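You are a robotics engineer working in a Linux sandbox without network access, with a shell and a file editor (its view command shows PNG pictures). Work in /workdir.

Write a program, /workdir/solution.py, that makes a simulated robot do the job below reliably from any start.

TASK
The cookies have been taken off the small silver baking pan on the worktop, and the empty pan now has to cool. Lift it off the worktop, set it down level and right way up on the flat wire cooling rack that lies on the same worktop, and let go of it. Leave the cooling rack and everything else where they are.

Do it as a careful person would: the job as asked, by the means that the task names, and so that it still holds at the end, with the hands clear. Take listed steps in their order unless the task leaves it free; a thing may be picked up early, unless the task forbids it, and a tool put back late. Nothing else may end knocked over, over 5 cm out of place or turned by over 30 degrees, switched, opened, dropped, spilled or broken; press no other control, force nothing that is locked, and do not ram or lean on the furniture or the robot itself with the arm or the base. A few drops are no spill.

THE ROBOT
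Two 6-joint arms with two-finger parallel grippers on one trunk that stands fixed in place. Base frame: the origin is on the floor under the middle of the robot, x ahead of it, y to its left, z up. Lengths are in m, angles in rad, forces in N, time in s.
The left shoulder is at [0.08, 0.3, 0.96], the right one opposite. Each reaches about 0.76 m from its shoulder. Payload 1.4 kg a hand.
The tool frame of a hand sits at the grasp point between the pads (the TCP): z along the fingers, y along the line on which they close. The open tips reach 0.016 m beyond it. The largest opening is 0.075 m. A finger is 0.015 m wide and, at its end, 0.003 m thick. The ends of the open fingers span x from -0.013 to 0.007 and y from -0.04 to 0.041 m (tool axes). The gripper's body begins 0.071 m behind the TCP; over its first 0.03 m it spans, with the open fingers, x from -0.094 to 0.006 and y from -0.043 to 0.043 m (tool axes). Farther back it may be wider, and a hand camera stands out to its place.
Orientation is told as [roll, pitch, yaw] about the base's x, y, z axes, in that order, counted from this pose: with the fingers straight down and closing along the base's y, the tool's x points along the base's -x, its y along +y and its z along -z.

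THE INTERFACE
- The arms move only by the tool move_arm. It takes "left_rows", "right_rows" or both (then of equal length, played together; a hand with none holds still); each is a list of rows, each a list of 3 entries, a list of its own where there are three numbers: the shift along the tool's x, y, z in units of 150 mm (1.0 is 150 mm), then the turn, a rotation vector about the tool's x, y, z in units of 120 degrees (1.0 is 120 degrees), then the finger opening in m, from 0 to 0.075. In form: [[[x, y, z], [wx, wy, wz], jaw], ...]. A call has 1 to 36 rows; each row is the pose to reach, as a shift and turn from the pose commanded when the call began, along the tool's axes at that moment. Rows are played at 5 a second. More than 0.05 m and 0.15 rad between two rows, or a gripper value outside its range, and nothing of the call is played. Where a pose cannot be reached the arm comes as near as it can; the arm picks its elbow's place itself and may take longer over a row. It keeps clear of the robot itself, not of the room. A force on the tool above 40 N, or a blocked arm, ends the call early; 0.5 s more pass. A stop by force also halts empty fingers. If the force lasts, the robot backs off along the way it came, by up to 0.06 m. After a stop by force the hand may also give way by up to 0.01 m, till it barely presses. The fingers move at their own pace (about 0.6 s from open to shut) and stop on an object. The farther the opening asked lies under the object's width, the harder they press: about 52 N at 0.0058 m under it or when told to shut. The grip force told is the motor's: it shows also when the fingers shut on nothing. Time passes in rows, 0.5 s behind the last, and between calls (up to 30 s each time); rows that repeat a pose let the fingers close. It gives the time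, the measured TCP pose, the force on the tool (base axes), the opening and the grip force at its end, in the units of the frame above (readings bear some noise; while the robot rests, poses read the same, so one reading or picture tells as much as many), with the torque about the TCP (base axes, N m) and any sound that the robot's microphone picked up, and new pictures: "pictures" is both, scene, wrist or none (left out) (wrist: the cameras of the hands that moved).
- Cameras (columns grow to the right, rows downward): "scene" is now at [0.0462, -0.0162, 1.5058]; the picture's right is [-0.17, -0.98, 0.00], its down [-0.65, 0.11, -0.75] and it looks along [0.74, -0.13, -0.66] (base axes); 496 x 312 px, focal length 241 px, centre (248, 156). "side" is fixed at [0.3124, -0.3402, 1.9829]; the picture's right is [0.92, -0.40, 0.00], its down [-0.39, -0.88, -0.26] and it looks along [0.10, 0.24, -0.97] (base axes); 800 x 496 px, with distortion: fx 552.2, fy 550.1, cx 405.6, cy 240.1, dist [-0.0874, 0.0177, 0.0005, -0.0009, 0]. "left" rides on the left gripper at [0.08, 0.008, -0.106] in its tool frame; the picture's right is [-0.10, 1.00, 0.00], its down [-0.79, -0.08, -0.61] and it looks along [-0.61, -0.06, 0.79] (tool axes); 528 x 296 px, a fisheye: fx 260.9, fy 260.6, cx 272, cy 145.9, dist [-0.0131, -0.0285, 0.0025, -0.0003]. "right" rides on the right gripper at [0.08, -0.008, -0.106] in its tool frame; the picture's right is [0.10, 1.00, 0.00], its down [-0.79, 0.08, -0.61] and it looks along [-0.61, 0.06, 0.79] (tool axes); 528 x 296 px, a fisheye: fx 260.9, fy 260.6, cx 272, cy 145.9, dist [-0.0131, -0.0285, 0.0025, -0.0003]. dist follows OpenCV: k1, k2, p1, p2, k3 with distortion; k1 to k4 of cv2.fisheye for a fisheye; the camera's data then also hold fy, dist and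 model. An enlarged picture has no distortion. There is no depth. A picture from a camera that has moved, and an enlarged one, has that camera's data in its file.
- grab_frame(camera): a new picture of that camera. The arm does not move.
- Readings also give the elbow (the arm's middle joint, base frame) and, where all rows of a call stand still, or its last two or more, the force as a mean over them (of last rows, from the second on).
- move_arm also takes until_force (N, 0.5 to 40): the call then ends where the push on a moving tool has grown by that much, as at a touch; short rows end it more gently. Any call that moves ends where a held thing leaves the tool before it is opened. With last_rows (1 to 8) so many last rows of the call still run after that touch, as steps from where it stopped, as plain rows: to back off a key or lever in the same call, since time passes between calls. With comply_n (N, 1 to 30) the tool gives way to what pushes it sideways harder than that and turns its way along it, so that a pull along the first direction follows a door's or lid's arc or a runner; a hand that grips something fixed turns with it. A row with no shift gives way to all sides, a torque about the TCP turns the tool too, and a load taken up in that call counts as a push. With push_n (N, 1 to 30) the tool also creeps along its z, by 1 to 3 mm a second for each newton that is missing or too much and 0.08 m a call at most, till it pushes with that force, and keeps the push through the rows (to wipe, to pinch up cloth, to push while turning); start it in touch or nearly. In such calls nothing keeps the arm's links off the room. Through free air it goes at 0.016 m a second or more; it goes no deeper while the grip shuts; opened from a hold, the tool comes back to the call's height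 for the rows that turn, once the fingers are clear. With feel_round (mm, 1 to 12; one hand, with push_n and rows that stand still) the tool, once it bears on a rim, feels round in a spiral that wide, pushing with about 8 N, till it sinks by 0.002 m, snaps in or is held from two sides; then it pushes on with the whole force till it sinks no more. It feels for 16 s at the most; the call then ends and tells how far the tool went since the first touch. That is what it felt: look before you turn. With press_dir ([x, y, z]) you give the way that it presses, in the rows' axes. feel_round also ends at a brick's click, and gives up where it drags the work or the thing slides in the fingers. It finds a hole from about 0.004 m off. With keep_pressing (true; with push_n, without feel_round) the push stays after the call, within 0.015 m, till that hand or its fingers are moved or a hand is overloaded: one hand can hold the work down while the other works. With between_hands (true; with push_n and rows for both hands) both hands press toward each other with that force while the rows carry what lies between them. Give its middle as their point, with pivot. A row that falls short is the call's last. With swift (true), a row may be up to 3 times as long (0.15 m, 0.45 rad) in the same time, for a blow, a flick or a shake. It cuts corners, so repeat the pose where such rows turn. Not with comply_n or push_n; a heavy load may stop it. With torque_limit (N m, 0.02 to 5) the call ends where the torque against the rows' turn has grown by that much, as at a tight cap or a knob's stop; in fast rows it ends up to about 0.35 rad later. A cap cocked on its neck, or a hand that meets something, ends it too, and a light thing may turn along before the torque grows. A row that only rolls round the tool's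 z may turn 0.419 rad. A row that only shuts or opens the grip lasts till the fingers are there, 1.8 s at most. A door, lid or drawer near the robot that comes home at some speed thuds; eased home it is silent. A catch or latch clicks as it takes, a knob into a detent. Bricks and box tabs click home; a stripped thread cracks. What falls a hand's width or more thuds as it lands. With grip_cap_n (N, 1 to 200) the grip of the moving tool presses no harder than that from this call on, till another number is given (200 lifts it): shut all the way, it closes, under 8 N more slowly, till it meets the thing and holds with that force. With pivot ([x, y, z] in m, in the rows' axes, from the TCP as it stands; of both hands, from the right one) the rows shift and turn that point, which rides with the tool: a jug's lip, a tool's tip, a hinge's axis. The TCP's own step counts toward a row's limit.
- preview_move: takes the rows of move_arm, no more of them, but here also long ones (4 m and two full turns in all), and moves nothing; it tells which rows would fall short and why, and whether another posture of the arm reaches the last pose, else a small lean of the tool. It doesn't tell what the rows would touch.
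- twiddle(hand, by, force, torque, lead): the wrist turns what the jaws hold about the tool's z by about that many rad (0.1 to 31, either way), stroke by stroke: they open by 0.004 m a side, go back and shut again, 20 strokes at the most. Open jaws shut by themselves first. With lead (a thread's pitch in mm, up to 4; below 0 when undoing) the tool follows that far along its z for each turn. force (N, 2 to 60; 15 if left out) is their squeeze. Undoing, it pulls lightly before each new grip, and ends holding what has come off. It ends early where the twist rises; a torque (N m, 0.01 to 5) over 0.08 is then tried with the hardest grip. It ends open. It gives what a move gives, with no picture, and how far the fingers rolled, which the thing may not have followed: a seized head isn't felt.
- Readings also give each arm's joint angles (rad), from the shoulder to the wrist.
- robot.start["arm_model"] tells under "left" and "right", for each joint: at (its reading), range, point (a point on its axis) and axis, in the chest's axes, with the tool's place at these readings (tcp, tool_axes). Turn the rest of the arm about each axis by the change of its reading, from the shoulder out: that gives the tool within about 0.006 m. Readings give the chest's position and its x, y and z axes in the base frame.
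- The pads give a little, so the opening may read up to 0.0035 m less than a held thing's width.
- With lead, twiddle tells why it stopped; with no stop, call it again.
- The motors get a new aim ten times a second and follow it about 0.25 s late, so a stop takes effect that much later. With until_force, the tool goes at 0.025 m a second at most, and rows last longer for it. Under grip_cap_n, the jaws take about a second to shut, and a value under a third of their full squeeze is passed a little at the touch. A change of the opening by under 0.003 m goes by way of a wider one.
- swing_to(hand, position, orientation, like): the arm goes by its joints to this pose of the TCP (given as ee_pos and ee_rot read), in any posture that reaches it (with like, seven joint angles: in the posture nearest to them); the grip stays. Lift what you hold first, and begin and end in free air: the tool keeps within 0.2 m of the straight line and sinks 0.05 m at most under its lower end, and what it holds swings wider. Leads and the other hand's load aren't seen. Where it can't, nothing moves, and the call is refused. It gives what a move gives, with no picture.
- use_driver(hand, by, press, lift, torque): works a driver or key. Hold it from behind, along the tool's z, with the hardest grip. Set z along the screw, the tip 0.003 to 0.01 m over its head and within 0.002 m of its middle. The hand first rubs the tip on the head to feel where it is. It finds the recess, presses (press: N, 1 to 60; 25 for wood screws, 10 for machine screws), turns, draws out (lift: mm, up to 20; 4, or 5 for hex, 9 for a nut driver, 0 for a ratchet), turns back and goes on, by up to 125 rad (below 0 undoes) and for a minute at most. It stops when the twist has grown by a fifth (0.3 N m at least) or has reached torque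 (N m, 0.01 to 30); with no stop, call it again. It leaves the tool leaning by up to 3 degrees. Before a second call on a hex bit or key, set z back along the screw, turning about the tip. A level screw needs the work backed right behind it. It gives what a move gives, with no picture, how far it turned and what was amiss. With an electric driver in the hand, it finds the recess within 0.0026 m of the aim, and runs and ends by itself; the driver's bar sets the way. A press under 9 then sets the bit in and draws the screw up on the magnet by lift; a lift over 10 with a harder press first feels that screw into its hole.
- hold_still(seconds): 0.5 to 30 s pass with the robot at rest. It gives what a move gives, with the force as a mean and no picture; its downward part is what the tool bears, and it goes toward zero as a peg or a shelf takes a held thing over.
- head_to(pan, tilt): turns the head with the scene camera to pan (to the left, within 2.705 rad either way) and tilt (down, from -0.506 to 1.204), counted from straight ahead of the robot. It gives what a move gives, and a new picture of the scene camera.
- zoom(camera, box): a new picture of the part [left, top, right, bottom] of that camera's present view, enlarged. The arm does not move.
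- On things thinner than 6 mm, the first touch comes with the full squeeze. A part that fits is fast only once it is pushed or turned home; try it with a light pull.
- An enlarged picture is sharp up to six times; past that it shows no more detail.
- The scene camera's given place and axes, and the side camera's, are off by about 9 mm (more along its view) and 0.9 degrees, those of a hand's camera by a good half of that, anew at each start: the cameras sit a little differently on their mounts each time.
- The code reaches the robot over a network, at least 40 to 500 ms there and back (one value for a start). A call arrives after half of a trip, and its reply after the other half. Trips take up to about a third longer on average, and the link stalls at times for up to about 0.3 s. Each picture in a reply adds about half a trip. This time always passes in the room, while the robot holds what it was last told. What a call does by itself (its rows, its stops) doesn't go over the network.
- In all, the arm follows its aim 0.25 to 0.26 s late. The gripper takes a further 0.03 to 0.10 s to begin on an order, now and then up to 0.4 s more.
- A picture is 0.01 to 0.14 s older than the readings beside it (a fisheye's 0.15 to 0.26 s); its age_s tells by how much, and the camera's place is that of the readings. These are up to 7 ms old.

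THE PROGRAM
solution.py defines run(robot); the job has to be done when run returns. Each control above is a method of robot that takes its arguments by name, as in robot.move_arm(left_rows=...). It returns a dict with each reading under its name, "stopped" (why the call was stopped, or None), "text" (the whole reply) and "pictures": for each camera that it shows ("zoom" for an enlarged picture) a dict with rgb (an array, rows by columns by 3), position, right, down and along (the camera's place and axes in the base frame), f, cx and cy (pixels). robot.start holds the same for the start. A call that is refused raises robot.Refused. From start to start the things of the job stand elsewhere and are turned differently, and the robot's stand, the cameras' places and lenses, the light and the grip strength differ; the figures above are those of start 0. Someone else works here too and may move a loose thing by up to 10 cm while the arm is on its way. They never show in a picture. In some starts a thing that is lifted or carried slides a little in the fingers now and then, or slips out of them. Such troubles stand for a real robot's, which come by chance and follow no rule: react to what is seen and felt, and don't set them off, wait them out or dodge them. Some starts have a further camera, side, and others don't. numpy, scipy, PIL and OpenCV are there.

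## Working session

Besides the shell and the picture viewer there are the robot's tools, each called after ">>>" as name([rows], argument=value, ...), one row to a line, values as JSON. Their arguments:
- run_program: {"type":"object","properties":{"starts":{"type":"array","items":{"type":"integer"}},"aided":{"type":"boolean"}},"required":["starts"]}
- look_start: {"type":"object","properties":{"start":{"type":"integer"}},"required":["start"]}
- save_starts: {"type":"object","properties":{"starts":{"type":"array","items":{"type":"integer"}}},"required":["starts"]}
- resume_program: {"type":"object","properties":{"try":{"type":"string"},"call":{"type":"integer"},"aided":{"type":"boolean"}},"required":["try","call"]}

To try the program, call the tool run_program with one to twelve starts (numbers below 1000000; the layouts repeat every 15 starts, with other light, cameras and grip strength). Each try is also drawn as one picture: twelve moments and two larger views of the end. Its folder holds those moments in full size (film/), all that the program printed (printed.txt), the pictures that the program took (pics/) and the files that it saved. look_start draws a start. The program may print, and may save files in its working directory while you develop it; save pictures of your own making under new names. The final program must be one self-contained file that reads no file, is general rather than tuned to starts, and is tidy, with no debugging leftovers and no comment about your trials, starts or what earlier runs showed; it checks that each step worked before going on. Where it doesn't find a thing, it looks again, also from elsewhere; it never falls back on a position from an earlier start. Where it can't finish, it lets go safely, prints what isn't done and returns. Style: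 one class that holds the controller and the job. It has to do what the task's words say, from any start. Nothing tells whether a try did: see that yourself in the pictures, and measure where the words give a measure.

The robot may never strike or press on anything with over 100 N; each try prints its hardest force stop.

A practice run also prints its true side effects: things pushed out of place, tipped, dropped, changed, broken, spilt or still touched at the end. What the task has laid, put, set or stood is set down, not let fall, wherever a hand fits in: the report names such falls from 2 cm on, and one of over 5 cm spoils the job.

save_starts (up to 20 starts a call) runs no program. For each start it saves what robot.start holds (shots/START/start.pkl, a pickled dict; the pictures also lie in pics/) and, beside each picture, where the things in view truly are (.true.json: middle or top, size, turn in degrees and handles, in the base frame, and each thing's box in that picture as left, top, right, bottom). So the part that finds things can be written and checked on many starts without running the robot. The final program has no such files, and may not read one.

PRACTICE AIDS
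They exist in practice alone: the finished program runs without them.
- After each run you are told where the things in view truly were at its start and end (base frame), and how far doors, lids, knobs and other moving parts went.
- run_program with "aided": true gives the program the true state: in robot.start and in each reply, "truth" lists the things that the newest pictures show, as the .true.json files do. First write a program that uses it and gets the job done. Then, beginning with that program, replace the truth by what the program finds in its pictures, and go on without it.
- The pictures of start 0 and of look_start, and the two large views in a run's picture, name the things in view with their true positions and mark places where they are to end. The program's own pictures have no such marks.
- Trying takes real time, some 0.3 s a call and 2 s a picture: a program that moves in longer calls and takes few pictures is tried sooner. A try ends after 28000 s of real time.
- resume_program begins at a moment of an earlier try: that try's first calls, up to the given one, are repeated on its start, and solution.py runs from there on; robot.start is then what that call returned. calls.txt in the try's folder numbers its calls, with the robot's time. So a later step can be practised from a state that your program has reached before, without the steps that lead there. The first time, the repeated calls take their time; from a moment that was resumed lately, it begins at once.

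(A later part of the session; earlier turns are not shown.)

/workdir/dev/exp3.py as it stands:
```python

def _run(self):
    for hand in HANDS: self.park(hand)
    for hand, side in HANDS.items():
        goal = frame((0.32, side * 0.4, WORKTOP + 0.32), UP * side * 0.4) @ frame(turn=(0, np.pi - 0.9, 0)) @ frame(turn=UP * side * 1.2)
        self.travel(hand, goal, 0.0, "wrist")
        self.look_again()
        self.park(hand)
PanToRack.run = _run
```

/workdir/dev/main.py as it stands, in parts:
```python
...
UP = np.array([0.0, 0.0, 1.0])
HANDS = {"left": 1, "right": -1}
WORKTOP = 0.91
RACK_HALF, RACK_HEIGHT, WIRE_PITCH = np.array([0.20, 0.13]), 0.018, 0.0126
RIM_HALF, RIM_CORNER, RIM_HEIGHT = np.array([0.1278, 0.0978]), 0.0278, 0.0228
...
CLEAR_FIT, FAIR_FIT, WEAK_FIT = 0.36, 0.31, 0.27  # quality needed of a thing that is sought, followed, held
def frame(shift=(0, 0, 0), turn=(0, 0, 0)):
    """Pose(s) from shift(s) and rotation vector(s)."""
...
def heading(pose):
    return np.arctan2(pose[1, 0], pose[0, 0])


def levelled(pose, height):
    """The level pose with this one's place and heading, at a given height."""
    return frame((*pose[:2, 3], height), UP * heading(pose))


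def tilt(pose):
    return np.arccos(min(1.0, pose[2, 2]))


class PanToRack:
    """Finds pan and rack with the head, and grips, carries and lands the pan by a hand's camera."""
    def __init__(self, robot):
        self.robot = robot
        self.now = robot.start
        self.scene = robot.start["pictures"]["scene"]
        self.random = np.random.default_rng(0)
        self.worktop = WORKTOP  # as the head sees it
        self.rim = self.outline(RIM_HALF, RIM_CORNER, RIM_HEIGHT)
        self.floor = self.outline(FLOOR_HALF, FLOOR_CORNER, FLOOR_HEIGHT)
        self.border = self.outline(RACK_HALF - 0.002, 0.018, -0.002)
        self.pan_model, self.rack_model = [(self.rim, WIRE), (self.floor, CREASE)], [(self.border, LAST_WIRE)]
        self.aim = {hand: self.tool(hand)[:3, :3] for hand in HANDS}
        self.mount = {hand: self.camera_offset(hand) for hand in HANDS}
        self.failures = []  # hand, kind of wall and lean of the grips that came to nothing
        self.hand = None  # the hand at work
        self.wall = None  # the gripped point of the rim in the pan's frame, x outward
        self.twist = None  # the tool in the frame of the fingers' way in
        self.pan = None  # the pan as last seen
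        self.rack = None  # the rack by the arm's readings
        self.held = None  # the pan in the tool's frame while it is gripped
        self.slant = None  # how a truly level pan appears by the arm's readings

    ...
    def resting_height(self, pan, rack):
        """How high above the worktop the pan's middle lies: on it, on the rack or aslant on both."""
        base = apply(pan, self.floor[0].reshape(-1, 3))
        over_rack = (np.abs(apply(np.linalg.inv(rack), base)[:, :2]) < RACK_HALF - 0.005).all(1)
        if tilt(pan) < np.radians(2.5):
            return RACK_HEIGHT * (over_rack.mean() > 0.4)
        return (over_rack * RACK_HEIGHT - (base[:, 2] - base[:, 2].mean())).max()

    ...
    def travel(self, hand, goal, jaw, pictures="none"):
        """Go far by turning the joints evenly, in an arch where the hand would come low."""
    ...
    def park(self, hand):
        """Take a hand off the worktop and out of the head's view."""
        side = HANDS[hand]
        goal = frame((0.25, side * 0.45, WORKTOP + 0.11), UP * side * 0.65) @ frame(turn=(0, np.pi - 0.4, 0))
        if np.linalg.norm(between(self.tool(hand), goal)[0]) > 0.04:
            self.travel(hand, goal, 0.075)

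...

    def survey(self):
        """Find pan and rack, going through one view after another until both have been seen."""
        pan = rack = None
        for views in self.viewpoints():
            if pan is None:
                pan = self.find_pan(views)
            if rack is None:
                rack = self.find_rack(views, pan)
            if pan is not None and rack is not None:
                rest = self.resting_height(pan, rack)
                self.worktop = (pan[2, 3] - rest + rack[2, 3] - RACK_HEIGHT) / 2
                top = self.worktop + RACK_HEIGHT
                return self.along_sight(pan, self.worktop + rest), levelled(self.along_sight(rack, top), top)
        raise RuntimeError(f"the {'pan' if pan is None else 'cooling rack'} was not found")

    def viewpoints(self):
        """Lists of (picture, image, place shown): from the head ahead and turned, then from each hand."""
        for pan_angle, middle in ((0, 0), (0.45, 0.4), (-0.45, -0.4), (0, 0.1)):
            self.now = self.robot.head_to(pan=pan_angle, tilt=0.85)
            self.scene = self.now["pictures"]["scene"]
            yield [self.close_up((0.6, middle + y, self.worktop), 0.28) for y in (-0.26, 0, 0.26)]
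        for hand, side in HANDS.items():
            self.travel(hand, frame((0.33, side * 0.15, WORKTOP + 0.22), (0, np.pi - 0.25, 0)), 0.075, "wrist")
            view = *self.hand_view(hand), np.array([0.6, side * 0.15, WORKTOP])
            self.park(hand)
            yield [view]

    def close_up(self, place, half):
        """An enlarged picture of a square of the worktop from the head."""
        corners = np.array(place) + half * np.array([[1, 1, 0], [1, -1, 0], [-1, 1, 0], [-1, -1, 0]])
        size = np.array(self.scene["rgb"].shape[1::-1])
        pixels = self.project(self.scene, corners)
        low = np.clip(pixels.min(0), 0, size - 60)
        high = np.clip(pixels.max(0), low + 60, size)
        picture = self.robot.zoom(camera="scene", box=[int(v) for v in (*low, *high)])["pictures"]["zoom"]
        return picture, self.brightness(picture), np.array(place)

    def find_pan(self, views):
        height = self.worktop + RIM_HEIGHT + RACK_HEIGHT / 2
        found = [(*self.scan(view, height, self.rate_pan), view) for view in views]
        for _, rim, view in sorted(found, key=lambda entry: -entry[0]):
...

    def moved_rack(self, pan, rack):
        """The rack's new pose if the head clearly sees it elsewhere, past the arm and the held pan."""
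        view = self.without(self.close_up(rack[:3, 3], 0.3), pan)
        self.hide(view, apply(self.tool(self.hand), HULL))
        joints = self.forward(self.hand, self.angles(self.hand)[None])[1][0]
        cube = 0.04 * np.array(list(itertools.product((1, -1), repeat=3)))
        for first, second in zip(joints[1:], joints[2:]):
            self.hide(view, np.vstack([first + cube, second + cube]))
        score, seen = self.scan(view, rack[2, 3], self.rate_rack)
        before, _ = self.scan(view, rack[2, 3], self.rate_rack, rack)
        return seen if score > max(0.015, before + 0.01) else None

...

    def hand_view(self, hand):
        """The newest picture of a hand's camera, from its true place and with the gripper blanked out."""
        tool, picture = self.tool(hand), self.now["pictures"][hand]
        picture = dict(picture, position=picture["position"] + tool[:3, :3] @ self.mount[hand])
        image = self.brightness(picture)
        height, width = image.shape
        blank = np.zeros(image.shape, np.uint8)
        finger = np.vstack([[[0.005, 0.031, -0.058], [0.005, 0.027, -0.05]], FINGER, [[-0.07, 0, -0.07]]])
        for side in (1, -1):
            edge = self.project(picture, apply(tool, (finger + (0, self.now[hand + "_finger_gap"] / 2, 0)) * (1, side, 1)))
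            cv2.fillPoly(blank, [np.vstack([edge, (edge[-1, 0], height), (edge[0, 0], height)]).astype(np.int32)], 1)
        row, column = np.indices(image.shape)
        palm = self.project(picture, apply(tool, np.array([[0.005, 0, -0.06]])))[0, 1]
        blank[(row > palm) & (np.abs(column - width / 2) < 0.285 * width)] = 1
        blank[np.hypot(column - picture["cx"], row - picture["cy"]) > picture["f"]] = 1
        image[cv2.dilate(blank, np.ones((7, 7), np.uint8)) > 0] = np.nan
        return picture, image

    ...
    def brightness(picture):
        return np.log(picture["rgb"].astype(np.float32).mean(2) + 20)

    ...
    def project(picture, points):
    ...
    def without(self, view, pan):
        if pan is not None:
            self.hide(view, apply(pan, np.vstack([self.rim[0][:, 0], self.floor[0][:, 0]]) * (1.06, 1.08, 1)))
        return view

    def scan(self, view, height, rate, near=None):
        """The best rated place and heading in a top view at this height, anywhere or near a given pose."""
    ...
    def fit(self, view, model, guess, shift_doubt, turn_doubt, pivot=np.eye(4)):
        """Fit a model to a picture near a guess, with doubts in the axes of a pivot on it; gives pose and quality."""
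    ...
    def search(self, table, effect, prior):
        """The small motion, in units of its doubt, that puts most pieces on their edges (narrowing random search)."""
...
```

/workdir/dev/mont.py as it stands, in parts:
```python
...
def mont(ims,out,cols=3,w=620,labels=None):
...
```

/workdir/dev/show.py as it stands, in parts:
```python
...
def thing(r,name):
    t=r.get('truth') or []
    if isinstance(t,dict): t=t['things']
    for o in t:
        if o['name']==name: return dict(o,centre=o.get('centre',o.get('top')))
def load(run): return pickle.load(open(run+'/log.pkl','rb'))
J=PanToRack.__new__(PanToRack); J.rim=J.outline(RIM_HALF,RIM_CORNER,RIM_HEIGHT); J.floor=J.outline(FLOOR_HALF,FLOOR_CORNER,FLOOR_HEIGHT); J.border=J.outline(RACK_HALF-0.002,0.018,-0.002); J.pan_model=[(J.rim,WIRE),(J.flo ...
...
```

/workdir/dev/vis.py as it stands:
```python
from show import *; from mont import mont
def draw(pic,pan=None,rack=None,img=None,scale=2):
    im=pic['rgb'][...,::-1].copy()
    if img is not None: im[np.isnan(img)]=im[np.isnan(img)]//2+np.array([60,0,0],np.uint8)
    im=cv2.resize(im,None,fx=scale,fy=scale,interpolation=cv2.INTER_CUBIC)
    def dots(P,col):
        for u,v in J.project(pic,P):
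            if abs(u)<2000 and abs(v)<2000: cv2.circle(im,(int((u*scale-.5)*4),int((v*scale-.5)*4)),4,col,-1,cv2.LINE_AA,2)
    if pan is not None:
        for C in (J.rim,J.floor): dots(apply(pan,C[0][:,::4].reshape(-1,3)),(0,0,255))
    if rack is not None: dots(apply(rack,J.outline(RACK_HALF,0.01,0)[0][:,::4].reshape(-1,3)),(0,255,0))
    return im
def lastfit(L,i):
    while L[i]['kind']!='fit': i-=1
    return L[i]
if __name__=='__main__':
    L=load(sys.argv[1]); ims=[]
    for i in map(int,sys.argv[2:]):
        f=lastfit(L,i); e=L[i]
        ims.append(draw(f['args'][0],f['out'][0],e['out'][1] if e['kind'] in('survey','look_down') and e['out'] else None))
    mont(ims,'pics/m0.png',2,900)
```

>>> run_program(starts=[1003,1004,1005,1006,1007,1009], aided=true)

```text
start 1003: the program ran to its end; ended at 12 s after 5 calls; force stops 0; side effects: none; picture: runs/019_start1003/film.png
truly, at the start (base frame, m): small baking pan middle [0.549, -0.145, 0.922], turned 80.0 degrees; cooling rack top [0.59, 0.163, 0.928], turned 0.0 degrees; cooling rack middle [0.59, 0.163, 0.919], turned 0.0 degrees; dish cloth middle [0.602, 0.558, 0.911], its own corners [[0.433, 0.717, 0.911], [0.444, 0.412, 0.912], [0.752, 0.411, 0.911], [0.741, 0.715, 0.911]], 100% lying open; top supply cupboard drawer middle [0.663, 0.428, 0.787], slid to 0.0 (shut 0.0, open 0.475); mini oven door middle [0.667, -0.401, 1.053], turned to -0.0 degrees (shut 0.0, open 88.0); right supply cupboard cupboard door middle [0.465, -0.475, 0.515], turned to 0.0 degrees (shut 0.0, open 94.0); second supply cupboard drawer middle [0.663, 0.428, 0.641], slid to 0.0 (shut 0.0, open 0.475)
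truly, at the end (base frame, m): small baking pan middle [0.549, -0.145, 0.922], turned 80.0 degrees; cooling rack top [0.59, 0.163, 0.928], turned 0.0 degrees; mini oven door middle [0.667, -0.401, 1.053], turned to -0.0 degrees (shut 0.0, open 88.0); mini oven timer dial middle [0.653, -0.622, 1.004], turned to -0.0 degrees (shut 0.0, open 270.0); mini oven temperature dial middle [0.653, -0.622, 1.102], turned to -0.0 degrees (shut 0.0, open 270.0)
truly, parts that move: top supply cupboard drawer slides from 0 (shut) to 475 (open) mm: 0 at the start, 0 to 0 on the way, 0 at the end; mini oven door turns from 0 (shut) to 88 (open) degrees: -0 at the start, -0 to -0 on the way, -0 at the end; right supply cupboard cupboard door turns from 0 (shut) to 94 (open) degrees: 0 at the start, 0 to 0 on the way, 0 at the end; second supply cupboard drawer slides from 0 (shut) to 475 (open) mm: 0 at the start, 0 to 0 on the way, 0 at the end; mini oven timer dial turns from 0 (shut) to 270 (open) degrees: -0 at the start, -0 to -0 on the way, -0 at the end; mini oven temperature dial turns from 0 (shut) to 270 (open) degrees: -0 at the start, -0 to -0 on the way, -0 at the end
Traceback (most recent call last):
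  File "solution.py", line 822, in run
    job = PanToRack(Rec(robot)); LOG[0]['mount'] = job.mount; job.run()
                                                              ~~~~~~~^^
  File "solution.py", line 831, in _run
    self.look_again()
    ~~~~~~~~~~~~~~~^^
  File "solution.py", line 564, in look_again
    self.now = dict(self.robot.hold_still(seconds=0.5), pictures=self.robot.grab_frame(camera=self.hand)["pictures"])
                                                                 ~~~~~~~~~~~~~~~~~~~~~^^^^^^^^^^^^^^^^^^
  File "solution.py", line 801, in g
    try: out = f(**kw)
               ~^^^^^^
Refused: no such camera

start 1004: the program ran to its end; ended at 11 s after 5 calls; force stops 0; side effects: none; picture: runs/019_start1004/film.png
truly, at the start (base frame, m): small baking pan middle [0.534, -0.127, 0.922], turned 149.0 degrees; cooling rack top [0.59, 0.187, 0.928], turned 0.0 degrees; cooling rack middle [0.59, 0.187, 0.919], turned 0.0 degrees; mini oven door middle [0.667, -0.351, 1.053], turned to -0.0 degrees (shut 0.0, open 88.0); top supply cupboard drawer middle [0.663, 0.478, 0.787], slid to 0.0 (shut 0.0, open 0.475); right supply cupboard cupboard door middle [0.465, -0.425, 0.515], turned to 0.0 degrees (shut 0.0, open 94.0); dish cloth middle [0.602, 0.608, 0.911], its own corners [[0.433, 0.767, 0.911], [0.444, 0.462, 0.912], [0.752, 0.461, 0.911], [0.741, 0.765, 0.911]], 100% lying open
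truly, at the end (base frame, m): small baking pan middle [0.534, -0.127, 0.922], turned 149.0 degrees; cooling rack top [0.59, 0.187, 0.928], turned 0.0 degrees; mini oven timer dial middle [0.653, -0.572, 1.004], turned to -0.0 degrees (shut 0.0, open 270.0); mini oven door middle [0.667, -0.351, 1.053], turned to -0.0 degrees (shut 0.0, open 88.0); mini oven temperature dial middle [0.653, -0.572, 1.102], turned to -0.0 degrees (shut 0.0, open 270.0)
truly, parts that move: mini oven door turns from 0 (shut) to 88 (open) degrees: -0 at the start, -0 to -0 on the way, -0 at the end; top supply cupboard drawer slides from 0 (shut) to 475 (open) mm: 0 at the start, 0 to 0 on the way, 0 at the end; right supply cupboard cupboard door turns from 0 (shut) to 94 (open) degrees: 0 at the start, 0 to 0 on the way, 0 at the end; mini oven timer dial turns from 0 (shut) to 270 (open) degrees: -0 at the start, -0 to -0 on the way, -0 at the end; mini oven temperature dial turns from 0 (shut) to 270 (open) degrees: -0 at the start, -0 to -0 on the way, -0 at the end
Traceback (most recent call last):
  File "solution.py", line 822, in run
    job = PanToRack(Rec(robot)); LOG[0]['mount'] = job.mount; job.run()
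                                                              ~~~~~~~^^
  File "solution.py", line 831, in _run
    self.look_again()
    ~~~~~~~~~~~~~~~^^
  File "solution.py", line 564, in look_again
    self.now = dict(self.robot.hold_still(seconds=0.5), pictures=self.robot.grab_frame(camera=self.hand)["pictures"])
                                                                 ~~~~~~~~~~~~~~~~~~~~~^^^^^^^^^^^^^^^^^^
  File "solution.py", line 801, in g
    try: out = f(**kw)
               ~^^^^^^
Refused: no such camera

start 1005: the program ran to its end; ended at 10 s after 5 calls; force stops 0; side effects: none; picture: runs/019_start1005/film.png
truly, at the start (base frame, m): small baking pan middle [0.521, -0.295, 0.922], turned 71.0 degrees; cooling rack top [0.59, 0.09, 0.928], turned 0.0 degrees; cooling rack middle [0.59, 0.09, 0.919], turned 0.0 degrees; mini oven timer dial middle [0.653, -0.622, 1.004], turned to -0.0 degrees (shut 0.0, open 270.0); dish cloth middle [0.602, 0.558, 0.911], its own corners [[0.433, 0.717, 0.911], [0.444, 0.412, 0.912], [0.752, 0.411, 0.911], [0.741, 0.715, 0.911]], 100% lying open; top supply cupboard drawer middle [0.663, 0.428, 0.787], slid to 0.0 (shut 0.0, open 0.475); mini oven temperature dial middle [0.653, -0.622, 1.102], turned to -0.0 degrees (shut 0.0, open 270.0); right supply cupboard cupboard door middle [0.465, -0.475, 0.515], turned to 0.0 degrees (shut 0.0, open 94.0)
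truly, at the end (base frame, m): small baking pan middle [0.521, -0.295, 0.922], turned 71.0 degrees; cooling rack top [0.59, 0.09, 0.928], turned 0.0 degrees; mini oven door middle [0.667, -0.401, 1.053], turned to -0.0 degrees (shut 0.0, open 88.0); mini oven timer dial middle [0.653, -0.622, 1.004], turned to -0.0 degrees (shut 0.0, open 270.0); mini oven temperature dial middle [0.653, -0.622, 1.102], turned to -0.0 degrees (shut 0.0, open 270.0)
truly, parts that move: mini oven timer dial turns from 0 (shut) to 270 (open) degrees: -0 at the start, -0 to -0 on the way, -0 at the end; top supply cupboard drawer slides from 0 (shut) to 475 (open) mm: 0 at the start, 0 to 0 on the way, 0 at the end; mini oven temperature dial turns from 0 (shut) to 270 (open) degrees: -0 at the start, -0 to -0 on the way, -0 at the end; right supply cupboard cupboard door turns from 0 (shut) to 94 (open) degrees: 0 at the start, 0 to 0 on the way, 0 at the end; mini oven door turns from 0 (shut) to 88 (open) degrees: -0 at the start, -0 to -0 on the way, -0 at the end
Traceback (most recent call last):
  File "solution.py", line 822, in run
    job = PanToRack(Rec(robot)); LOG[0]['mount'] = job.mount; job.run()
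                                                              ~~~~~~~^^
  File "solution.py", line 831, in _run
    self.look_again()
    ~~~~~~~~~~~~~~~^^
  File "solution.py", line 564, in look_again
    self.now = dict(self.robot.hold_still(seconds=0.5), pictures=self.robot.grab_frame(camera=self.hand)["pictures"])
                                                                 ~~~~~~~~~~~~~~~~~~~~~^^^^^^^^^^^^^^^^^^
  File "solution.py", line 801, in g
    try: out = f(**kw)
               ~^^^^^^
Refused: no such camera

start 1006: the program ran to its end; ended at 11 s after 5 calls; force stops 0; side effects: none; picture: runs/019_start1006/film.png
truly, at the start (base frame, m): small baking pan middle [0.528, -0.103, 0.922], turned -85.0 degrees; cooling rack top [0.619, 0.18, 0.928], turned 0.0 degrees; cooling rack middle [0.619, 0.18, 0.919], turned 0.0 degrees; dish cloth middle [0.602, 0.508, 0.911], its own corners [[0.433, 0.667, 0.911], [0.444, 0.362, 0.912], [0.752, 0.361, 0.911], [0.741, 0.665, 0.911]], 100% lying open; top supply cupboard drawer middle [0.663, 0.378, 0.787], slid to 0.0 (shut 0.0, open 0.475); mini oven door middle [0.667, -0.451, 1.053], turned to -0.0 degrees (shut 0.0, open 88.0); second supply cupboard drawer middle [0.663, 0.378, 0.641], slid to 0.0 (shut 0.0, open 0.475); left supply cupboard cupboard door middle [0.465, -0.118, 0.515], turned to 0.0 degrees (shut 0.0, open 94.0)
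truly, at the end (base frame, m): small baking pan middle [0.528, -0.103, 0.922], turned -85.0 degrees; cooling rack top [0.619, 0.18, 0.928], turned 0.0 degrees; mini oven door middle [0.667, -0.451, 1.053], turned to -0.0 degrees (shut 0.0, open 88.0); dish cloth middle [0.602, 0.508, 0.911], its own corners [[0.433, 0.667, 0.911], [0.444, 0.362, 0.912], [0.752, 0.361, 0.911], [0.741, 0.665, 0.911]], 100% lying open
truly, parts that move: top supply cupboard drawer slides from 0 (shut) to 475 (open) mm: 0 at the start, 0 to 0 on the way, 0 at the end; mini oven door turns from 0 (shut) to 88 (open) degrees: -0 at the start, -0 to -0 on the way, -0 at the end; second supply cupboard drawer slides from 0 (shut) to 475 (open) mm: 0 at the start, 0 to 0 on the way, 0 at the end; left supply cupboard cupboard door turns from 0 (shut) to 94 (open) degrees: 0 at the start, 0 to 0 on the way, 0 at the end
Traceback (most recent call last):
  File "solution.py", line 822, in run
    job = PanToRack(Rec(robot)); LOG[0]['mount'] = job.mount; job.run()
                                                              ~~~~~~~^^
  File "solution.py", line 831, in _run
    self.look_again()
    ~~~~~~~~~~~~~~~^^
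  File "solution.py", line 564, in look_again
    self.now = dict(self.robot.hold_still(seconds=0.5), pictures=self.robot.grab_frame(camera=self.hand)["pictures"])
                                                                 ~~~~~~~~~~~~~~~~~~~~~^^^^^^^^^^^^^^^^^^
  File "solution.py", line 801, in g
    try: out = f(**kw)
               ~^^^^^^
Refused: no such camera

start 1007: the program ran to its end; ended at 11 s after 5 calls; force stops 0; side effects: none; picture: runs/019_start1007/film.png
truly, at the start (base frame, m): small baking pan middle [0.655, -0.119, 0.922], turned -166.0 degrees; cooling rack top [0.599, 0.165, 0.928], turned 1.0 degrees; cooling rack middle [0.599, 0.165, 0.919], turned 1.0 degrees; dish cloth middle [0.602, 0.508, 0.911], its own corners [[0.433, 0.667, 0.911], [0.444, 0.362, 0.912], [0.752, 0.361, 0.911], [0.741, 0.665, 0.911]], 100% lying open; top supply cupboard drawer middle [0.663, 0.378, 0.787], slid to 0.0 (shut 0.0, open 0.475); mini oven door middle [0.667, -0.451, 1.053], turned to -0.0 degrees (shut 0.0, open 88.0); second supply cupboard drawer middle [0.663, 0.378, 0.641], slid to 0.0 (shut 0.0, open 0.475); left supply cupboard cupboard door middle [0.465, -0.118, 0.515], turned to 0.0 degrees (shut 0.0, open 94.0)
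truly, at the end (base frame, m): small baking pan middle [0.655, -0.119, 0.922], turned -166.0 degrees; cooling rack top [0.599, 0.165, 0.928], turned 1.0 degrees; mini oven door middle [0.667, -0.451, 1.053], turned to -0.0 degrees (shut 0.0, open 88.0); dish cloth middle [0.602, 0.508, 0.911], its own corners [[0.433, 0.667, 0.911], [0.444, 0.362, 0.912], [0.752, 0.361, 0.911], [0.741, 0.665, 0.911]], 100% lying open
truly, parts that move: top supply cupboard drawer slides from 0 (shut) to 475 (open) mm: 0 at the start, 0 to 0 on the way, 0 at the end; mini oven door turns from 0 (shut) to 88 (open) degrees: -0 at the start, -0 to -0 on the way, -0 at the end; second supply cupboard drawer slides from 0 (shut) to 475 (open) mm: 0 at the start, 0 to 0 on the way, 0 at the end; left supply cupboard cupboard door turns from 0 (shut) to 94 (open) degrees: 0 at the start, 0 to 0 on the way, 0 at the end
Traceback (most recent call last):
  File "solution.py", line 822, in run
    job = PanToRack(Rec(robot)); LOG[0]['mount'] = job.mount; job.run()
                                                              ~~~~~~~^^
  File "solution.py", line 831, in _run
    self.look_again()
    ~~~~~~~~~~~~~~~^^
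  File "solution.py", line 564, in look_again
    self.now = dict(self.robot.hold_still(seconds=0.5), pictures=self.robot.grab_frame(camera=self.hand)["pictures"])
                                                                 ~~~~~~~~~~~~~~~~~~~~~^^^^^^^^^^^^^^^^^^
  File "solution.py", line 801, in g
    try: out = f(**kw)
               ~^^^^^^
Refused: no such camera

start 1009: the program ran to its end; ended at 10 s after 5 calls; force stops 0; side effects: none; picture: runs/019_start1009/film.png
truly, at the start (base frame, m): small baking pan middle [0.519, -0.227, 0.922], turned 81.0 degrees; cooling rack top [0.554, 0.163, 0.928], turned -108.0 degrees; cooling rack middle [0.554, 0.163, 0.919], turned -108.0 degrees; top supply cupboard drawer middle [0.663, 0.428, 0.787], slid to 0.0 (shut 0.0, open 0.475); dish cloth middle [0.602, 0.558, 0.911], its own corners [[0.433, 0.717, 0.911], [0.444, 0.412, 0.912], [0.752, 0.411, 0.911], [0.741, 0.715, 0.911]], 100% lying open; mini oven door middle [0.667, -0.401, 1.053], turned to -0.0 degrees (shut 0.0, open 88.0); right supply cupboard cupboard door middle [0.465, -0.475, 0.515], turned to 0.0 degrees (shut 0.0, open 94.0); second supply cupboard drawer middle [0.663, 0.428, 0.641], slid to 0.0 (shut 0.0, open 0.475)
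truly, at the end (base frame, m): small baking pan middle [0.519, -0.227, 0.922], turned 81.0 degrees; cooling rack top [0.554, 0.163, 0.928], turned -108.0 degrees; mini oven door middle [0.667, -0.401, 1.053], turned to -0.0 degrees (shut 0.0, open 88.0); mini oven timer dial middle [0.653, -0.622, 1.004], turned to -0.0 degrees (shut 0.0, open 270.0); cooling rack middle [0.554, 0.163, 0.919], turned -108.0 degrees; dish cloth middle [0.602, 0.558, 0.911], its own corners [[0.433, 0.717, 0.911], [0.444, 0.412, 0.912], [0.752, 0.411, 0.911], [0.741, 0.715, 0.911]], 100% lying open; mini oven temperature dial middle [0.653, -0.622, 1.102], turned to -0.0 degrees (shut 0.0, open 270.0)
truly, parts that move: top supply cupboard drawer slides from 0 (shut) to 475 (open) mm: 0 at the start, 0 to 0 on the way, 0 at the end; mini oven door turns from 0 (shut) to 88 (open) degrees: -0 at the start, -0 to -0 on the way, -0 at the end; right supply cupboard cupboard door turns from 0 (shut) to 94 (open) degrees: 0 at the start, 0 to 0 on the way, 0 at the end; second supply cupboard drawer slides from 0 (shut) to 475 (open) mm: 0 at the start, 0 to 0 on the way, 0 at the end; mini oven timer dial turns from 0 (shut) to 270 (open) degrees: -0 at the start, -0 to -0 on the way, -0 at the end; mini oven temperature dial turns from 0 (shut) to 270 (open) degrees: -0 at the start, -0 to -0 on the way, -0 at the end
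Traceback (most recent call last):
  File "solution.py", line 822, in run
    job = PanToRack(Rec(robot)); LOG[0]['mount'] = job.mount; job.run()
                                                              ~~~~~~~^^
  File "solution.py", line 831, in _run
    self.look_again()
    ~~~~~~~~~~~~~~~^^
  File "solution.py", line 564, in look_again
    self.now = dict(self.robot.hold_still(seconds=0.5), pictures=self.robot.grab_frame(camera=self.hand)["pictures"])
                                                                 ~~~~~~~~~~~~~~~~~~~~~^^^^^^^^^^^^^^^^^^
  File "solution.py", line 801, in g
    try: out = f(**kw)
               ~^^^^^^
Refused: no such camera
```

```bash
cd /workdir; sed -i '/self.look_again()/d' dev/exp3.py; cat dev/main.py dev/wrap.py dev/exp3.py > solution.py
```

```text
(no output)
```

>>> run_program(starts=[1005,1007,1009,1010], aided=true)

```text
start 1005: the program ran to its end; ended at 20 s after 6 calls; force stops 0; side effects: none; picture: runs/020_start1005/film.png
truly, at the start (base frame, m): small baking pan middle [0.521, -0.295, 0.922], turned 71.0 degrees; cooling rack top [0.59, 0.09, 0.928], turned 0.0 degrees; cooling rack middle [0.59, 0.09, 0.919], turned 0.0 degrees; mini oven timer dial middle [0.653, -0.622, 1.004], turned to -0.0 degrees (shut 0.0, open 270.0); dish cloth middle [0.602, 0.558, 0.911], its own corners [[0.433, 0.717, 0.911], [0.444, 0.412, 0.912], [0.752, 0.411, 0.911], [0.741, 0.715, 0.911]], 100% lying open; top supply cupboard drawer middle [0.663, 0.428, 0.787], slid to 0.0 (shut 0.0, open 0.475); mini oven temperature dial middle [0.653, -0.622, 1.102], turned to -0.0 degrees (shut 0.0, open 270.0); right supply cupboard cupboard door middle [0.465, -0.475, 0.515], turned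 to 0.0 degrees (shut 0.0, open 94.0)
truly, at the end (base frame, m): small baking pan middle [0.521, -0.295, 0.922], turned 71.0 degrees; cooling rack top [0.59, 0.09, 0.928], turned 0.0 degrees; dish cloth middle [0.602, 0.558, 0.911], its own corners [[0.433, 0.717, 0.911], [0.444, 0.412, 0.912], [0.752, 0.411, 0.911], [0.741, 0.715, 0.911]], 100% lying open; mini oven door middle [0.667, -0.401, 1.053], turned to -0.0 degrees (shut 0.0, open 88.0); mini oven timer dial middle [0.653, -0.622, 1.004], turned to -0.0 degrees (shut 0.0, open 270.0); mini oven temperature dial middle [0.653, -0.622, 1.102], turned to -0.0 degrees (shut 0.0, open 270.0)
truly, parts that move: mini oven timer dial turns from 0 (shut) to 270 (open) degrees: -0 at the start, -0 to -0 on the way, -0 at the end; top supply cupboard drawer slides from 0 (shut) to 475 (open) mm: 0 at the start, 0 to 0 on the way, 0 at the end; mini oven temperature dial turns from 0 (shut) to 270 (open) degrees: -0 at the start, -0 to -0 on the way, -0 at the end; right supply cupboard cupboard door turns from 0 (shut) to 94 (open) degrees: 0 at the start, 0 to 0 on the way, 0 at the end; mini oven door turns from 0 (shut) to 88 (open) degrees: -0 at the start, -0 to -0 on the way, -0 at the end

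start 1007: the program ran to its end; ended at 21 s after 6 calls; force stops 0; side effects: none; picture: runs/020_start1007/film.png
truly, at the start (base frame, m): small baking pan middle [0.655, -0.119, 0.922], turned -166.0 degrees; cooling rack top [0.599, 0.165, 0.928], turned 1.0 degrees; cooling rack middle [0.599, 0.165, 0.919], turned 1.0 degrees; dish cloth middle [0.602, 0.508, 0.911], its own corners [[0.433, 0.667, 0.911], [0.444, 0.362, 0.912], [0.752, 0.361, 0.911], [0.741, 0.665, 0.911]], 100% lying open; top supply cupboard drawer middle [0.663, 0.378, 0.787], slid to 0.0 (shut 0.0, open 0.475); mini oven door middle [0.667, -0.451, 1.053], turned to -0.0 degrees (shut 0.0, open 88.0); second supply cupboard drawer middle [0.663, 0.378, 0.641], slid to 0.0 (shut 0.0, open 0.475); left supply cupboard cupboard door middle [0.465, -0.118, 0.515], turned to 0.0 degrees (shut 0.0, open 94.0)
truly, at the end (base frame, m): small baking pan middle [0.655, -0.119, 0.922], turned -166.0 degrees; cooling rack top [0.599, 0.165, 0.928], turned 1.0 degrees; dish cloth middle [0.602, 0.508, 0.911], its own corners [[0.433, 0.667, 0.911], [0.444, 0.362, 0.912], [0.752, 0.361, 0.911], [0.741, 0.665, 0.911]], 100% lying open; mini oven door middle [0.667, -0.451, 1.053], turned to -0.0 degrees (shut 0.0, open 88.0)
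truly, parts that move: top supply cupboard drawer slides from 0 (shut) to 475 (open) mm: 0 at the start, 0 to 0 on the way, 0 at the end; mini oven door turns from 0 (shut) to 88 (open) degrees: -0 at the start, -0 to -0 on the way, -0 at the end; second supply cupboard drawer slides from 0 (shut) to 475 (open) mm: 0 at the start, 0 to 0 on the way, 0 at the end; left supply cupboard cupboard door turns from 0 (shut) to 94 (open) degrees: 0 at the start, 0 to 0 on the way, 0 at the end

start 1009: the program ran to its end; ended at 21 s after 6 calls; force stops 0; side effects: none; picture: runs/020_start1009/film.png
truly, at the start (base frame, m): small baking pan middle [0.519, -0.227, 0.922], turned 81.0 degrees; cooling rack top [0.554, 0.163, 0.928], turned -108.0 degrees; cooling rack middle [0.554, 0.163, 0.919], turned -108.0 degrees; top supply cupboard drawer middle [0.663, 0.428, 0.787], slid to 0.0 (shut 0.0, open 0.475); dish cloth middle [0.602, 0.558, 0.911], its own corners [[0.433, 0.717, 0.911], [0.444, 0.412, 0.912], [0.752, 0.411, 0.911], [0.741, 0.715, 0.911]], 100% lying open; mini oven door middle [0.667, -0.401, 1.053], turned to -0.0 degrees (shut 0.0, open 88.0); right supply cupboard cupboard door middle [0.465, -0.475, 0.515], turned to 0.0 degrees (shut 0.0, open 94.0); second supply cupboard drawer middle [0.663, 0.428, 0.641], slid to 0.0 (shut 0.0, open 0.475)
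truly, at the end (base frame, m): small baking pan middle [0.519, -0.227, 0.922], turned 81.0 degrees; cooling rack top [0.554, 0.163, 0.928], turned -108.0 degrees; dish cloth middle [0.602, 0.558, 0.911], its own corners [[0.433, 0.717, 0.911], [0.444, 0.412, 0.912], [0.752, 0.411, 0.911], [0.741, 0.715, 0.911]], 100% lying open; cooling rack middle [0.554, 0.163, 0.919], turned -108.0 degrees; mini oven door middle [0.667, -0.401, 1.053], turned to -0.0 degrees (shut 0.0, open 88.0); mini oven timer dial middle [0.653, -0.622, 1.004], turned to -0.0 degrees (shut 0.0, open 270.0); mini oven temperature dial middle [0.653, -0.622, 1.102], turned to -0.0 degrees (shut 0.0, open 270.0)
truly, parts that move: top supply cupboard drawer slides from 0 (shut) to 475 (open) mm: 0 at the start, 0 to 0 on the way, 0 at the end; mini oven door turns from 0 (shut) to 88 (open) degrees: -0 at the start, -0 to -0 on the way, -0 at the end; right supply cupboard cupboard door turns from 0 (shut) to 94 (open) degrees: 0 at the start, 0 to 0 on the way, 0 at the end; second supply cupboard drawer slides from 0 (shut) to 475 (open) mm: 0 at the start, 0 to 0 on the way, 0 at the end; mini oven timer dial turns from 0 (shut) to 270 (open) degrees: -0 at the start, -0 to -0 on the way, -0 at the end; mini oven temperature dial turns from 0 (shut) to 270 (open) degrees: -0 at the start, -0 to -0 on the way, -0 at the end

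start 1010: the program ran to its end; ended at 21 s after 6 calls; force stops 0; side effects: none; picture: runs/020_start1010/film.png
truly, at the start (base frame, m): small baking pan middle [0.53, -0.298, 0.922], turned 89.0 degrees; cooling rack top [0.591, 0.107, 0.928], turned -90.0 degrees; cooling rack middle [0.591, 0.107, 0.919], turned -90.0 degrees; dish cloth middle [0.602, 0.508, 0.911], its own corners [[0.433, 0.667, 0.911], [0.444, 0.362, 0.912], [0.752, 0.361, 0.911], [0.741, 0.665, 0.911]], 100% lying open; top supply cupboard drawer middle [0.663, 0.378, 0.787], slid to 0.0 (shut 0.0, open 0.475); mini oven door middle [0.667, -0.451, 1.053], turned to -0.0 degrees (shut 0.0, open 88.0); second supply cupboard drawer middle [0.663, 0.378, 0.641], slid to 0.0 (shut 0.0, open 0.475); left supply cupboard cupboard door middle [0.465, -0.118, 0.515], turned to 0.0 degrees (shut 0.0, open 94.0)
truly, at the end (base frame, m): small baking pan middle [0.53, -0.298, 0.922], turned 89.0 degrees; cooling rack top [0.591, 0.107, 0.928], turned -90.0 degrees; dish cloth middle [0.602, 0.508, 0.911], its own corners [[0.433, 0.667, 0.911], [0.444, 0.362, 0.912], [0.752, 0.361, 0.911], [0.741, 0.665, 0.911]], 100% lying open; mini oven door middle [0.667, -0.451, 1.053], turned to -0.0 degrees (shut 0.0, open 88.0)
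truly, parts that move: top supply cupboard drawer slides from 0 (shut) to 475 (open) mm: 0 at the start, 0 to 0 on the way, 0 at the end; mini oven door turns from 0 (shut) to 88 (open) degrees: -0 at the start, -0 to -0 on the way, -0 at the end; second supply cupboard drawer slides from 0 (shut) to 475 (open) mm: 0 at the start, 0 to 0 on the way, 0 at the end; left supply cupboard cupboard door turns from 0 (shut) to 94 (open) degrees: 0 at the start, 0 to 0 on the way, 0 at the end; mini oven temperature dial turns from 0 (shut) to 270 (open) degrees: -0 at the start, -0 to -0 on the way, -0 at the end
```

```bash
cd /workdir; cat > dev/t11.py <<'E'
from vis import *; import glob
ims=[]
for run in sorted(glob.glob('runs/019*')+glob.glob('runs/020*')):
    L=load(run); J.mount=L[0]['mount']; J.worktop=WORKTOP; tp=thing(L[0]['r'],'small baking pan'); tr=thing(L[0]['r'],'cooling rack')
    for e in L:
        if e['kind']=='call' and e['name']=='move_arm' and e['r']['pictures']:
            h=list(e['r']['pictures'])[0]; J.now=e['r']; view=(*J.hand_view(h),np.array([.6,HANDS[h]*.15,WORKTOP]))
            s,rim=J.scan(view,WORKTOP+.03,J.rate_pan); P,q=J.fit(view,J.pan_model,frame(-UP*RIM_HEIGHT)@rim,.012,.045)
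            s2,r0=J.scan(view,WORKTOP+RACK_HEIGHT,J.rate_rack); K,q2=J.fit(view,J.rack_model,r0,.01,.015)
            print(run[5:],h,'pan s %.2f q %.2f'%(s,q),((P[:3,3]-tp['centre'])*1e3).round(),'tilt %.0f'%np.degrees(tilt(P)),'| rack s %.2f q %.2f'%(s2,q2),((K[:3,3]-tr['centre'])*1e3).round(),'%.0f'%((np.degrees(heading(K))-tr['yaw']+90)%180-90))
            if '020' in run[:9]: ims.append(draw(view[0],P,K))
mont(ims,'pics/m0.png',2,700)
E
python dev/t11.py
```

```text
019_start1003 left pan s 0.10 q 0.16 [225. 554.  -1.] tilt 1 | rack s 0.00 q 0.00 [-418.  328.   -2.] 4
019_start1004 left pan s 0.05 q 0.15 [237. 567. -15.] tilt 1 | rack s 0.00 q 0.00 [-371.  351.   -2.] -0
019_start1005 left pan s 0.06 q 0.28 [109. 632.  -9.] tilt 5 | rack s 0.00 q 0.00 [-398.  408.   -4.] -0
019_start1006 left pan s 0.14 q 0.22 [-29.  27.   3.] tilt 5 | rack s 0.00 q 0.21 [-404.  323.    1.] -0
019_start1007 left pan s 0.08 q 0.29 [175. 584.   5.] tilt 2 | rack s 0.03 q 0.16 [-18. -21.   1.] -1
019_start1009 left pan s 0.14 q 0.18 [283. 666.  -5.] tilt 1 | rack s 0.00 q 0.26 [-329.  353.    1.] -72
020_start1005 left pan s 0.06 q 0.20 [234. 752.   9.] tilt 0 | rack s 0.00 q 0.00 [-396.  408.   -4.] -0
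020_start1005 right pan s 0.12 q 0.30 [289. 311.  -0.] tilt 1 | rack s 0.02 q 0.24 [-196.   -2.   13.] -1
020_start1007 left pan s 0.08 q 0.28 [172. 586.   4.] tilt 1 | rack s 0.03 q 0.17 [-19. -23.  -3.] -0
020_start1007 right pan s 0.28 q 0.53 [  7.  -0. -13.] tilt 2 | rack s 0.04 q 0.29 [25. 13. -2.] -2
020_start1009 left pan s 0.14 q 0.16 [282. 668.  -7.] tilt 2 | rack s 0.00 q 0.26 [-329.  353.   -1.] -72
020_start1009 right pan s 0.13 q 0.56 [-12. -10. -25.] tilt 3 | rack s 0.00 q 0.00 [-486. -149.    0.] 46
020_start1010 left pan s 0.12 q 0.23 [272. 762.  13.] tilt 2 | rack s 0.00 q 0.26 [-387.  377.   -1.] 90
020_start1010 right pan s 0.36 q 0.61 [20. 13.  7.] tilt 4 | rack s 0.00 q 0.00 [-499.  -17.    0.] 20
```

View /workdir/pics/m0.png

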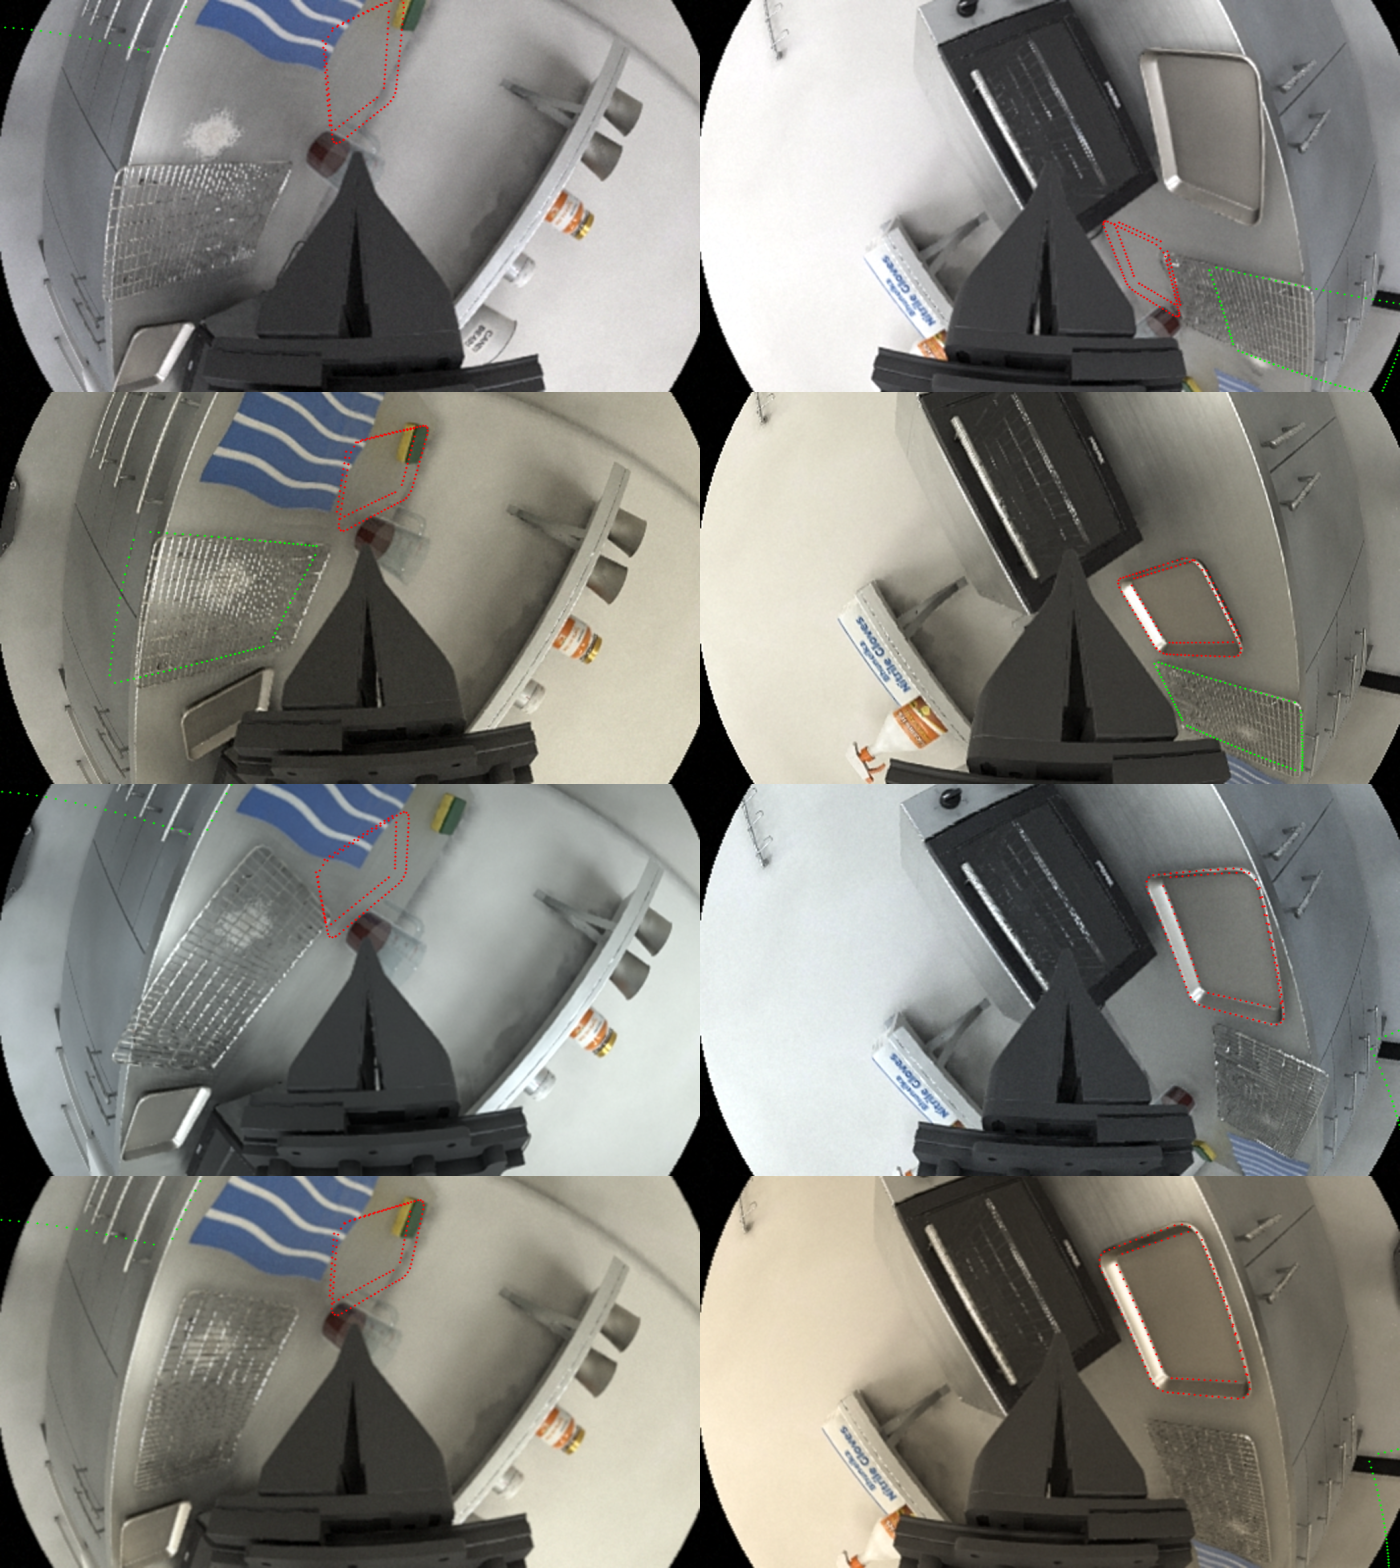

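```bash
cd /workdir; python - <<'E'
s=open('dev/main.py').read()
def rep(a,b):
    global s
    assert s.count(a)==1,a
    s=s.replace(a,b)
i=s.index('    def survey(self):'); j=s.index('    def moved_rack(')
s=s[:i]+'''    def survey(self):
        """Find pan and rack, going from one viewpoint to the next until both have been seen."""
        pan = rack = None
        for camera, places in self.viewpoints():
            self.cameras[camera] = self.now["pictures"][camera]
            views = [self.close_up(camera, (0.6, y, self.worktop), 0.28) for y in places]
            if pan is None:
                pan, pan_eye = self.find_pan(camera, views), self.cameras[camera]["position"]
            if rack is None:
                rack, rack_eye = self.find_rack(camera, views, pan), self.cameras[camera]["position"]
            if camera in HANDS:
                self.park(camera)
            if pan is not None and rack is not None:
                rest = self.resting_height(pan, rack)
                self.worktop = (pan[2, 3] - rest + rack[2, 3] - RACK_HEIGHT) / 2
                top = self.worktop + RACK_HEIGHT
                return (self.along_sight(pan_eye, pan, self.worktop + rest),
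                        levelled(self.along_sight(rack_eye, rack, top), top))
        raise RuntimeError(f"the {'pan' if pan is None else 'cooling rack'} was not found")

    def viewpoints(self):
        """Aim the head ahead and to both sides, then each hand; gives the camera and the places (y) to search."""
        for pan_angle, middle in ((0, 0), (0.45, 0.4), (-0.45, -0.4), (0, 0.1)):
            self.now = self.robot.head_to(pan=pan_angle, tilt=0.85)
            yield "scene", (middle - 0.26, middle, middle + 0.26)
        for hand, side in HANDS.items():
            lookout = frame((0.32, side * 0.4, WORKTOP + 0.32), UP * side * 0.4) @ frame(turn=(0, np.pi - 0.9, 0))
            self.travel(hand, lookout @ frame(turn=UP * side * 1.2), 0.0, "wrist")
            yield hand, (side * 0.1, side * 0.3)

    def close_up(self, camera, place, half):
        """An enlarged view of a square of the worktop: the picture, its brightness and the place shown."""
        corners = np.array(place) + half * np.array([[1, 1, 0], [1, -1, 0], [-1, 1, 0], [-1, -1, 0]])
        size = np.array(self.cameras[camera]["rgb"].shape[1::-1])
        pixels = self.project(self.cameras[camera], corners)
        low = np.clip(pixels.min(0), 0, size - 60)
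        high = np.clip(pixels.max(0), low + 60, size)
        picture = self.robot.zoom(camera=camera, box=[int(v) for v in (*low, *high)])["pictures"]["zoom"]
        return picture, self.brightness(picture), np.array(place)

    def find_pan(self, camera, views):
        height = self.worktop + RIM_HEIGHT + RACK_HEIGHT / 2
        for _, rim in sorted((self.scan(view, height, self.rate_pan) for view in views), key=lambda found: -found[0]):
            view = self.close_up(camera, rim[:3, 3], 0.19)
            pan, quality = self.fit(view, self.pan_model, frame(-UP * RIM_HEIGHT) @ rim, 0.012, 0.045)
            if quality > CLEAR_FIT:
                return pan
        return None

    def find_rack(self, camera, views, pan):
        height = self.worktop + RACK_HEIGHT
        score, rough = max((self.scan(self.without(view, pan), height, self.rate_rack) for view in views),
                           key=lambda found: found[0])
        if score < 0.04:
            return None
        view = self.without(self.close_up(camera, rough[:3, 3], 0.24), pan)
        rack, quality = self.fit(view, self.rack_model, rough, 0.01, 0.015)
        return rack if quality > CLEAR_FIT else rough

    @staticmethod
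    def along_sight(eye, thing, height):
        """A pose moved along the line of sight to a known height, which a picture tells poorly."""
        ray = thing[:3, 3] - eye
        return frame(ray * (height - thing[2, 3]) / ray[2]) @ thing

'''+s[j:]
rep('self.close_up(rack[:3, 3], 0.3)','self.close_up("scene", rack[:3, 3], 0.3)')
rep('''        self.scene = robot.start["pictures"]["scene"]
''','''        self.cameras = {}  # the last whole picture of each camera that has searched
''')
rep('''    def hand_view(self, hand):
        """The newest picture of a hand's camera, from its true place and with the gripper blanked out."""
''','''    def hand_view(self, hand):
        """The newest picture of a hand's camera, from its true place and with the gripper blanked out."""
''')
open('dev/main.py','w').write(s)
E
cat > dev/blind.py <<'E'

# practice: the first survey finds nothing with the head
_vp = PanToRack.viewpoints
def _viewpoints(self):
    first = not getattr(self, '_done', False); self._done = True
    for i, (camera, places) in enumerate(_vp(self)):
        if camera == 'scene': self.cameras[camera] = self.now['pictures'][camera]
        if i >= 4 or not first: yield camera, places
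PanToRack.viewpoints = _viewpoints
E
cat dev/main.py dev/wrap.py dev/blind.py > solution.py
```

```text
(no output)
```

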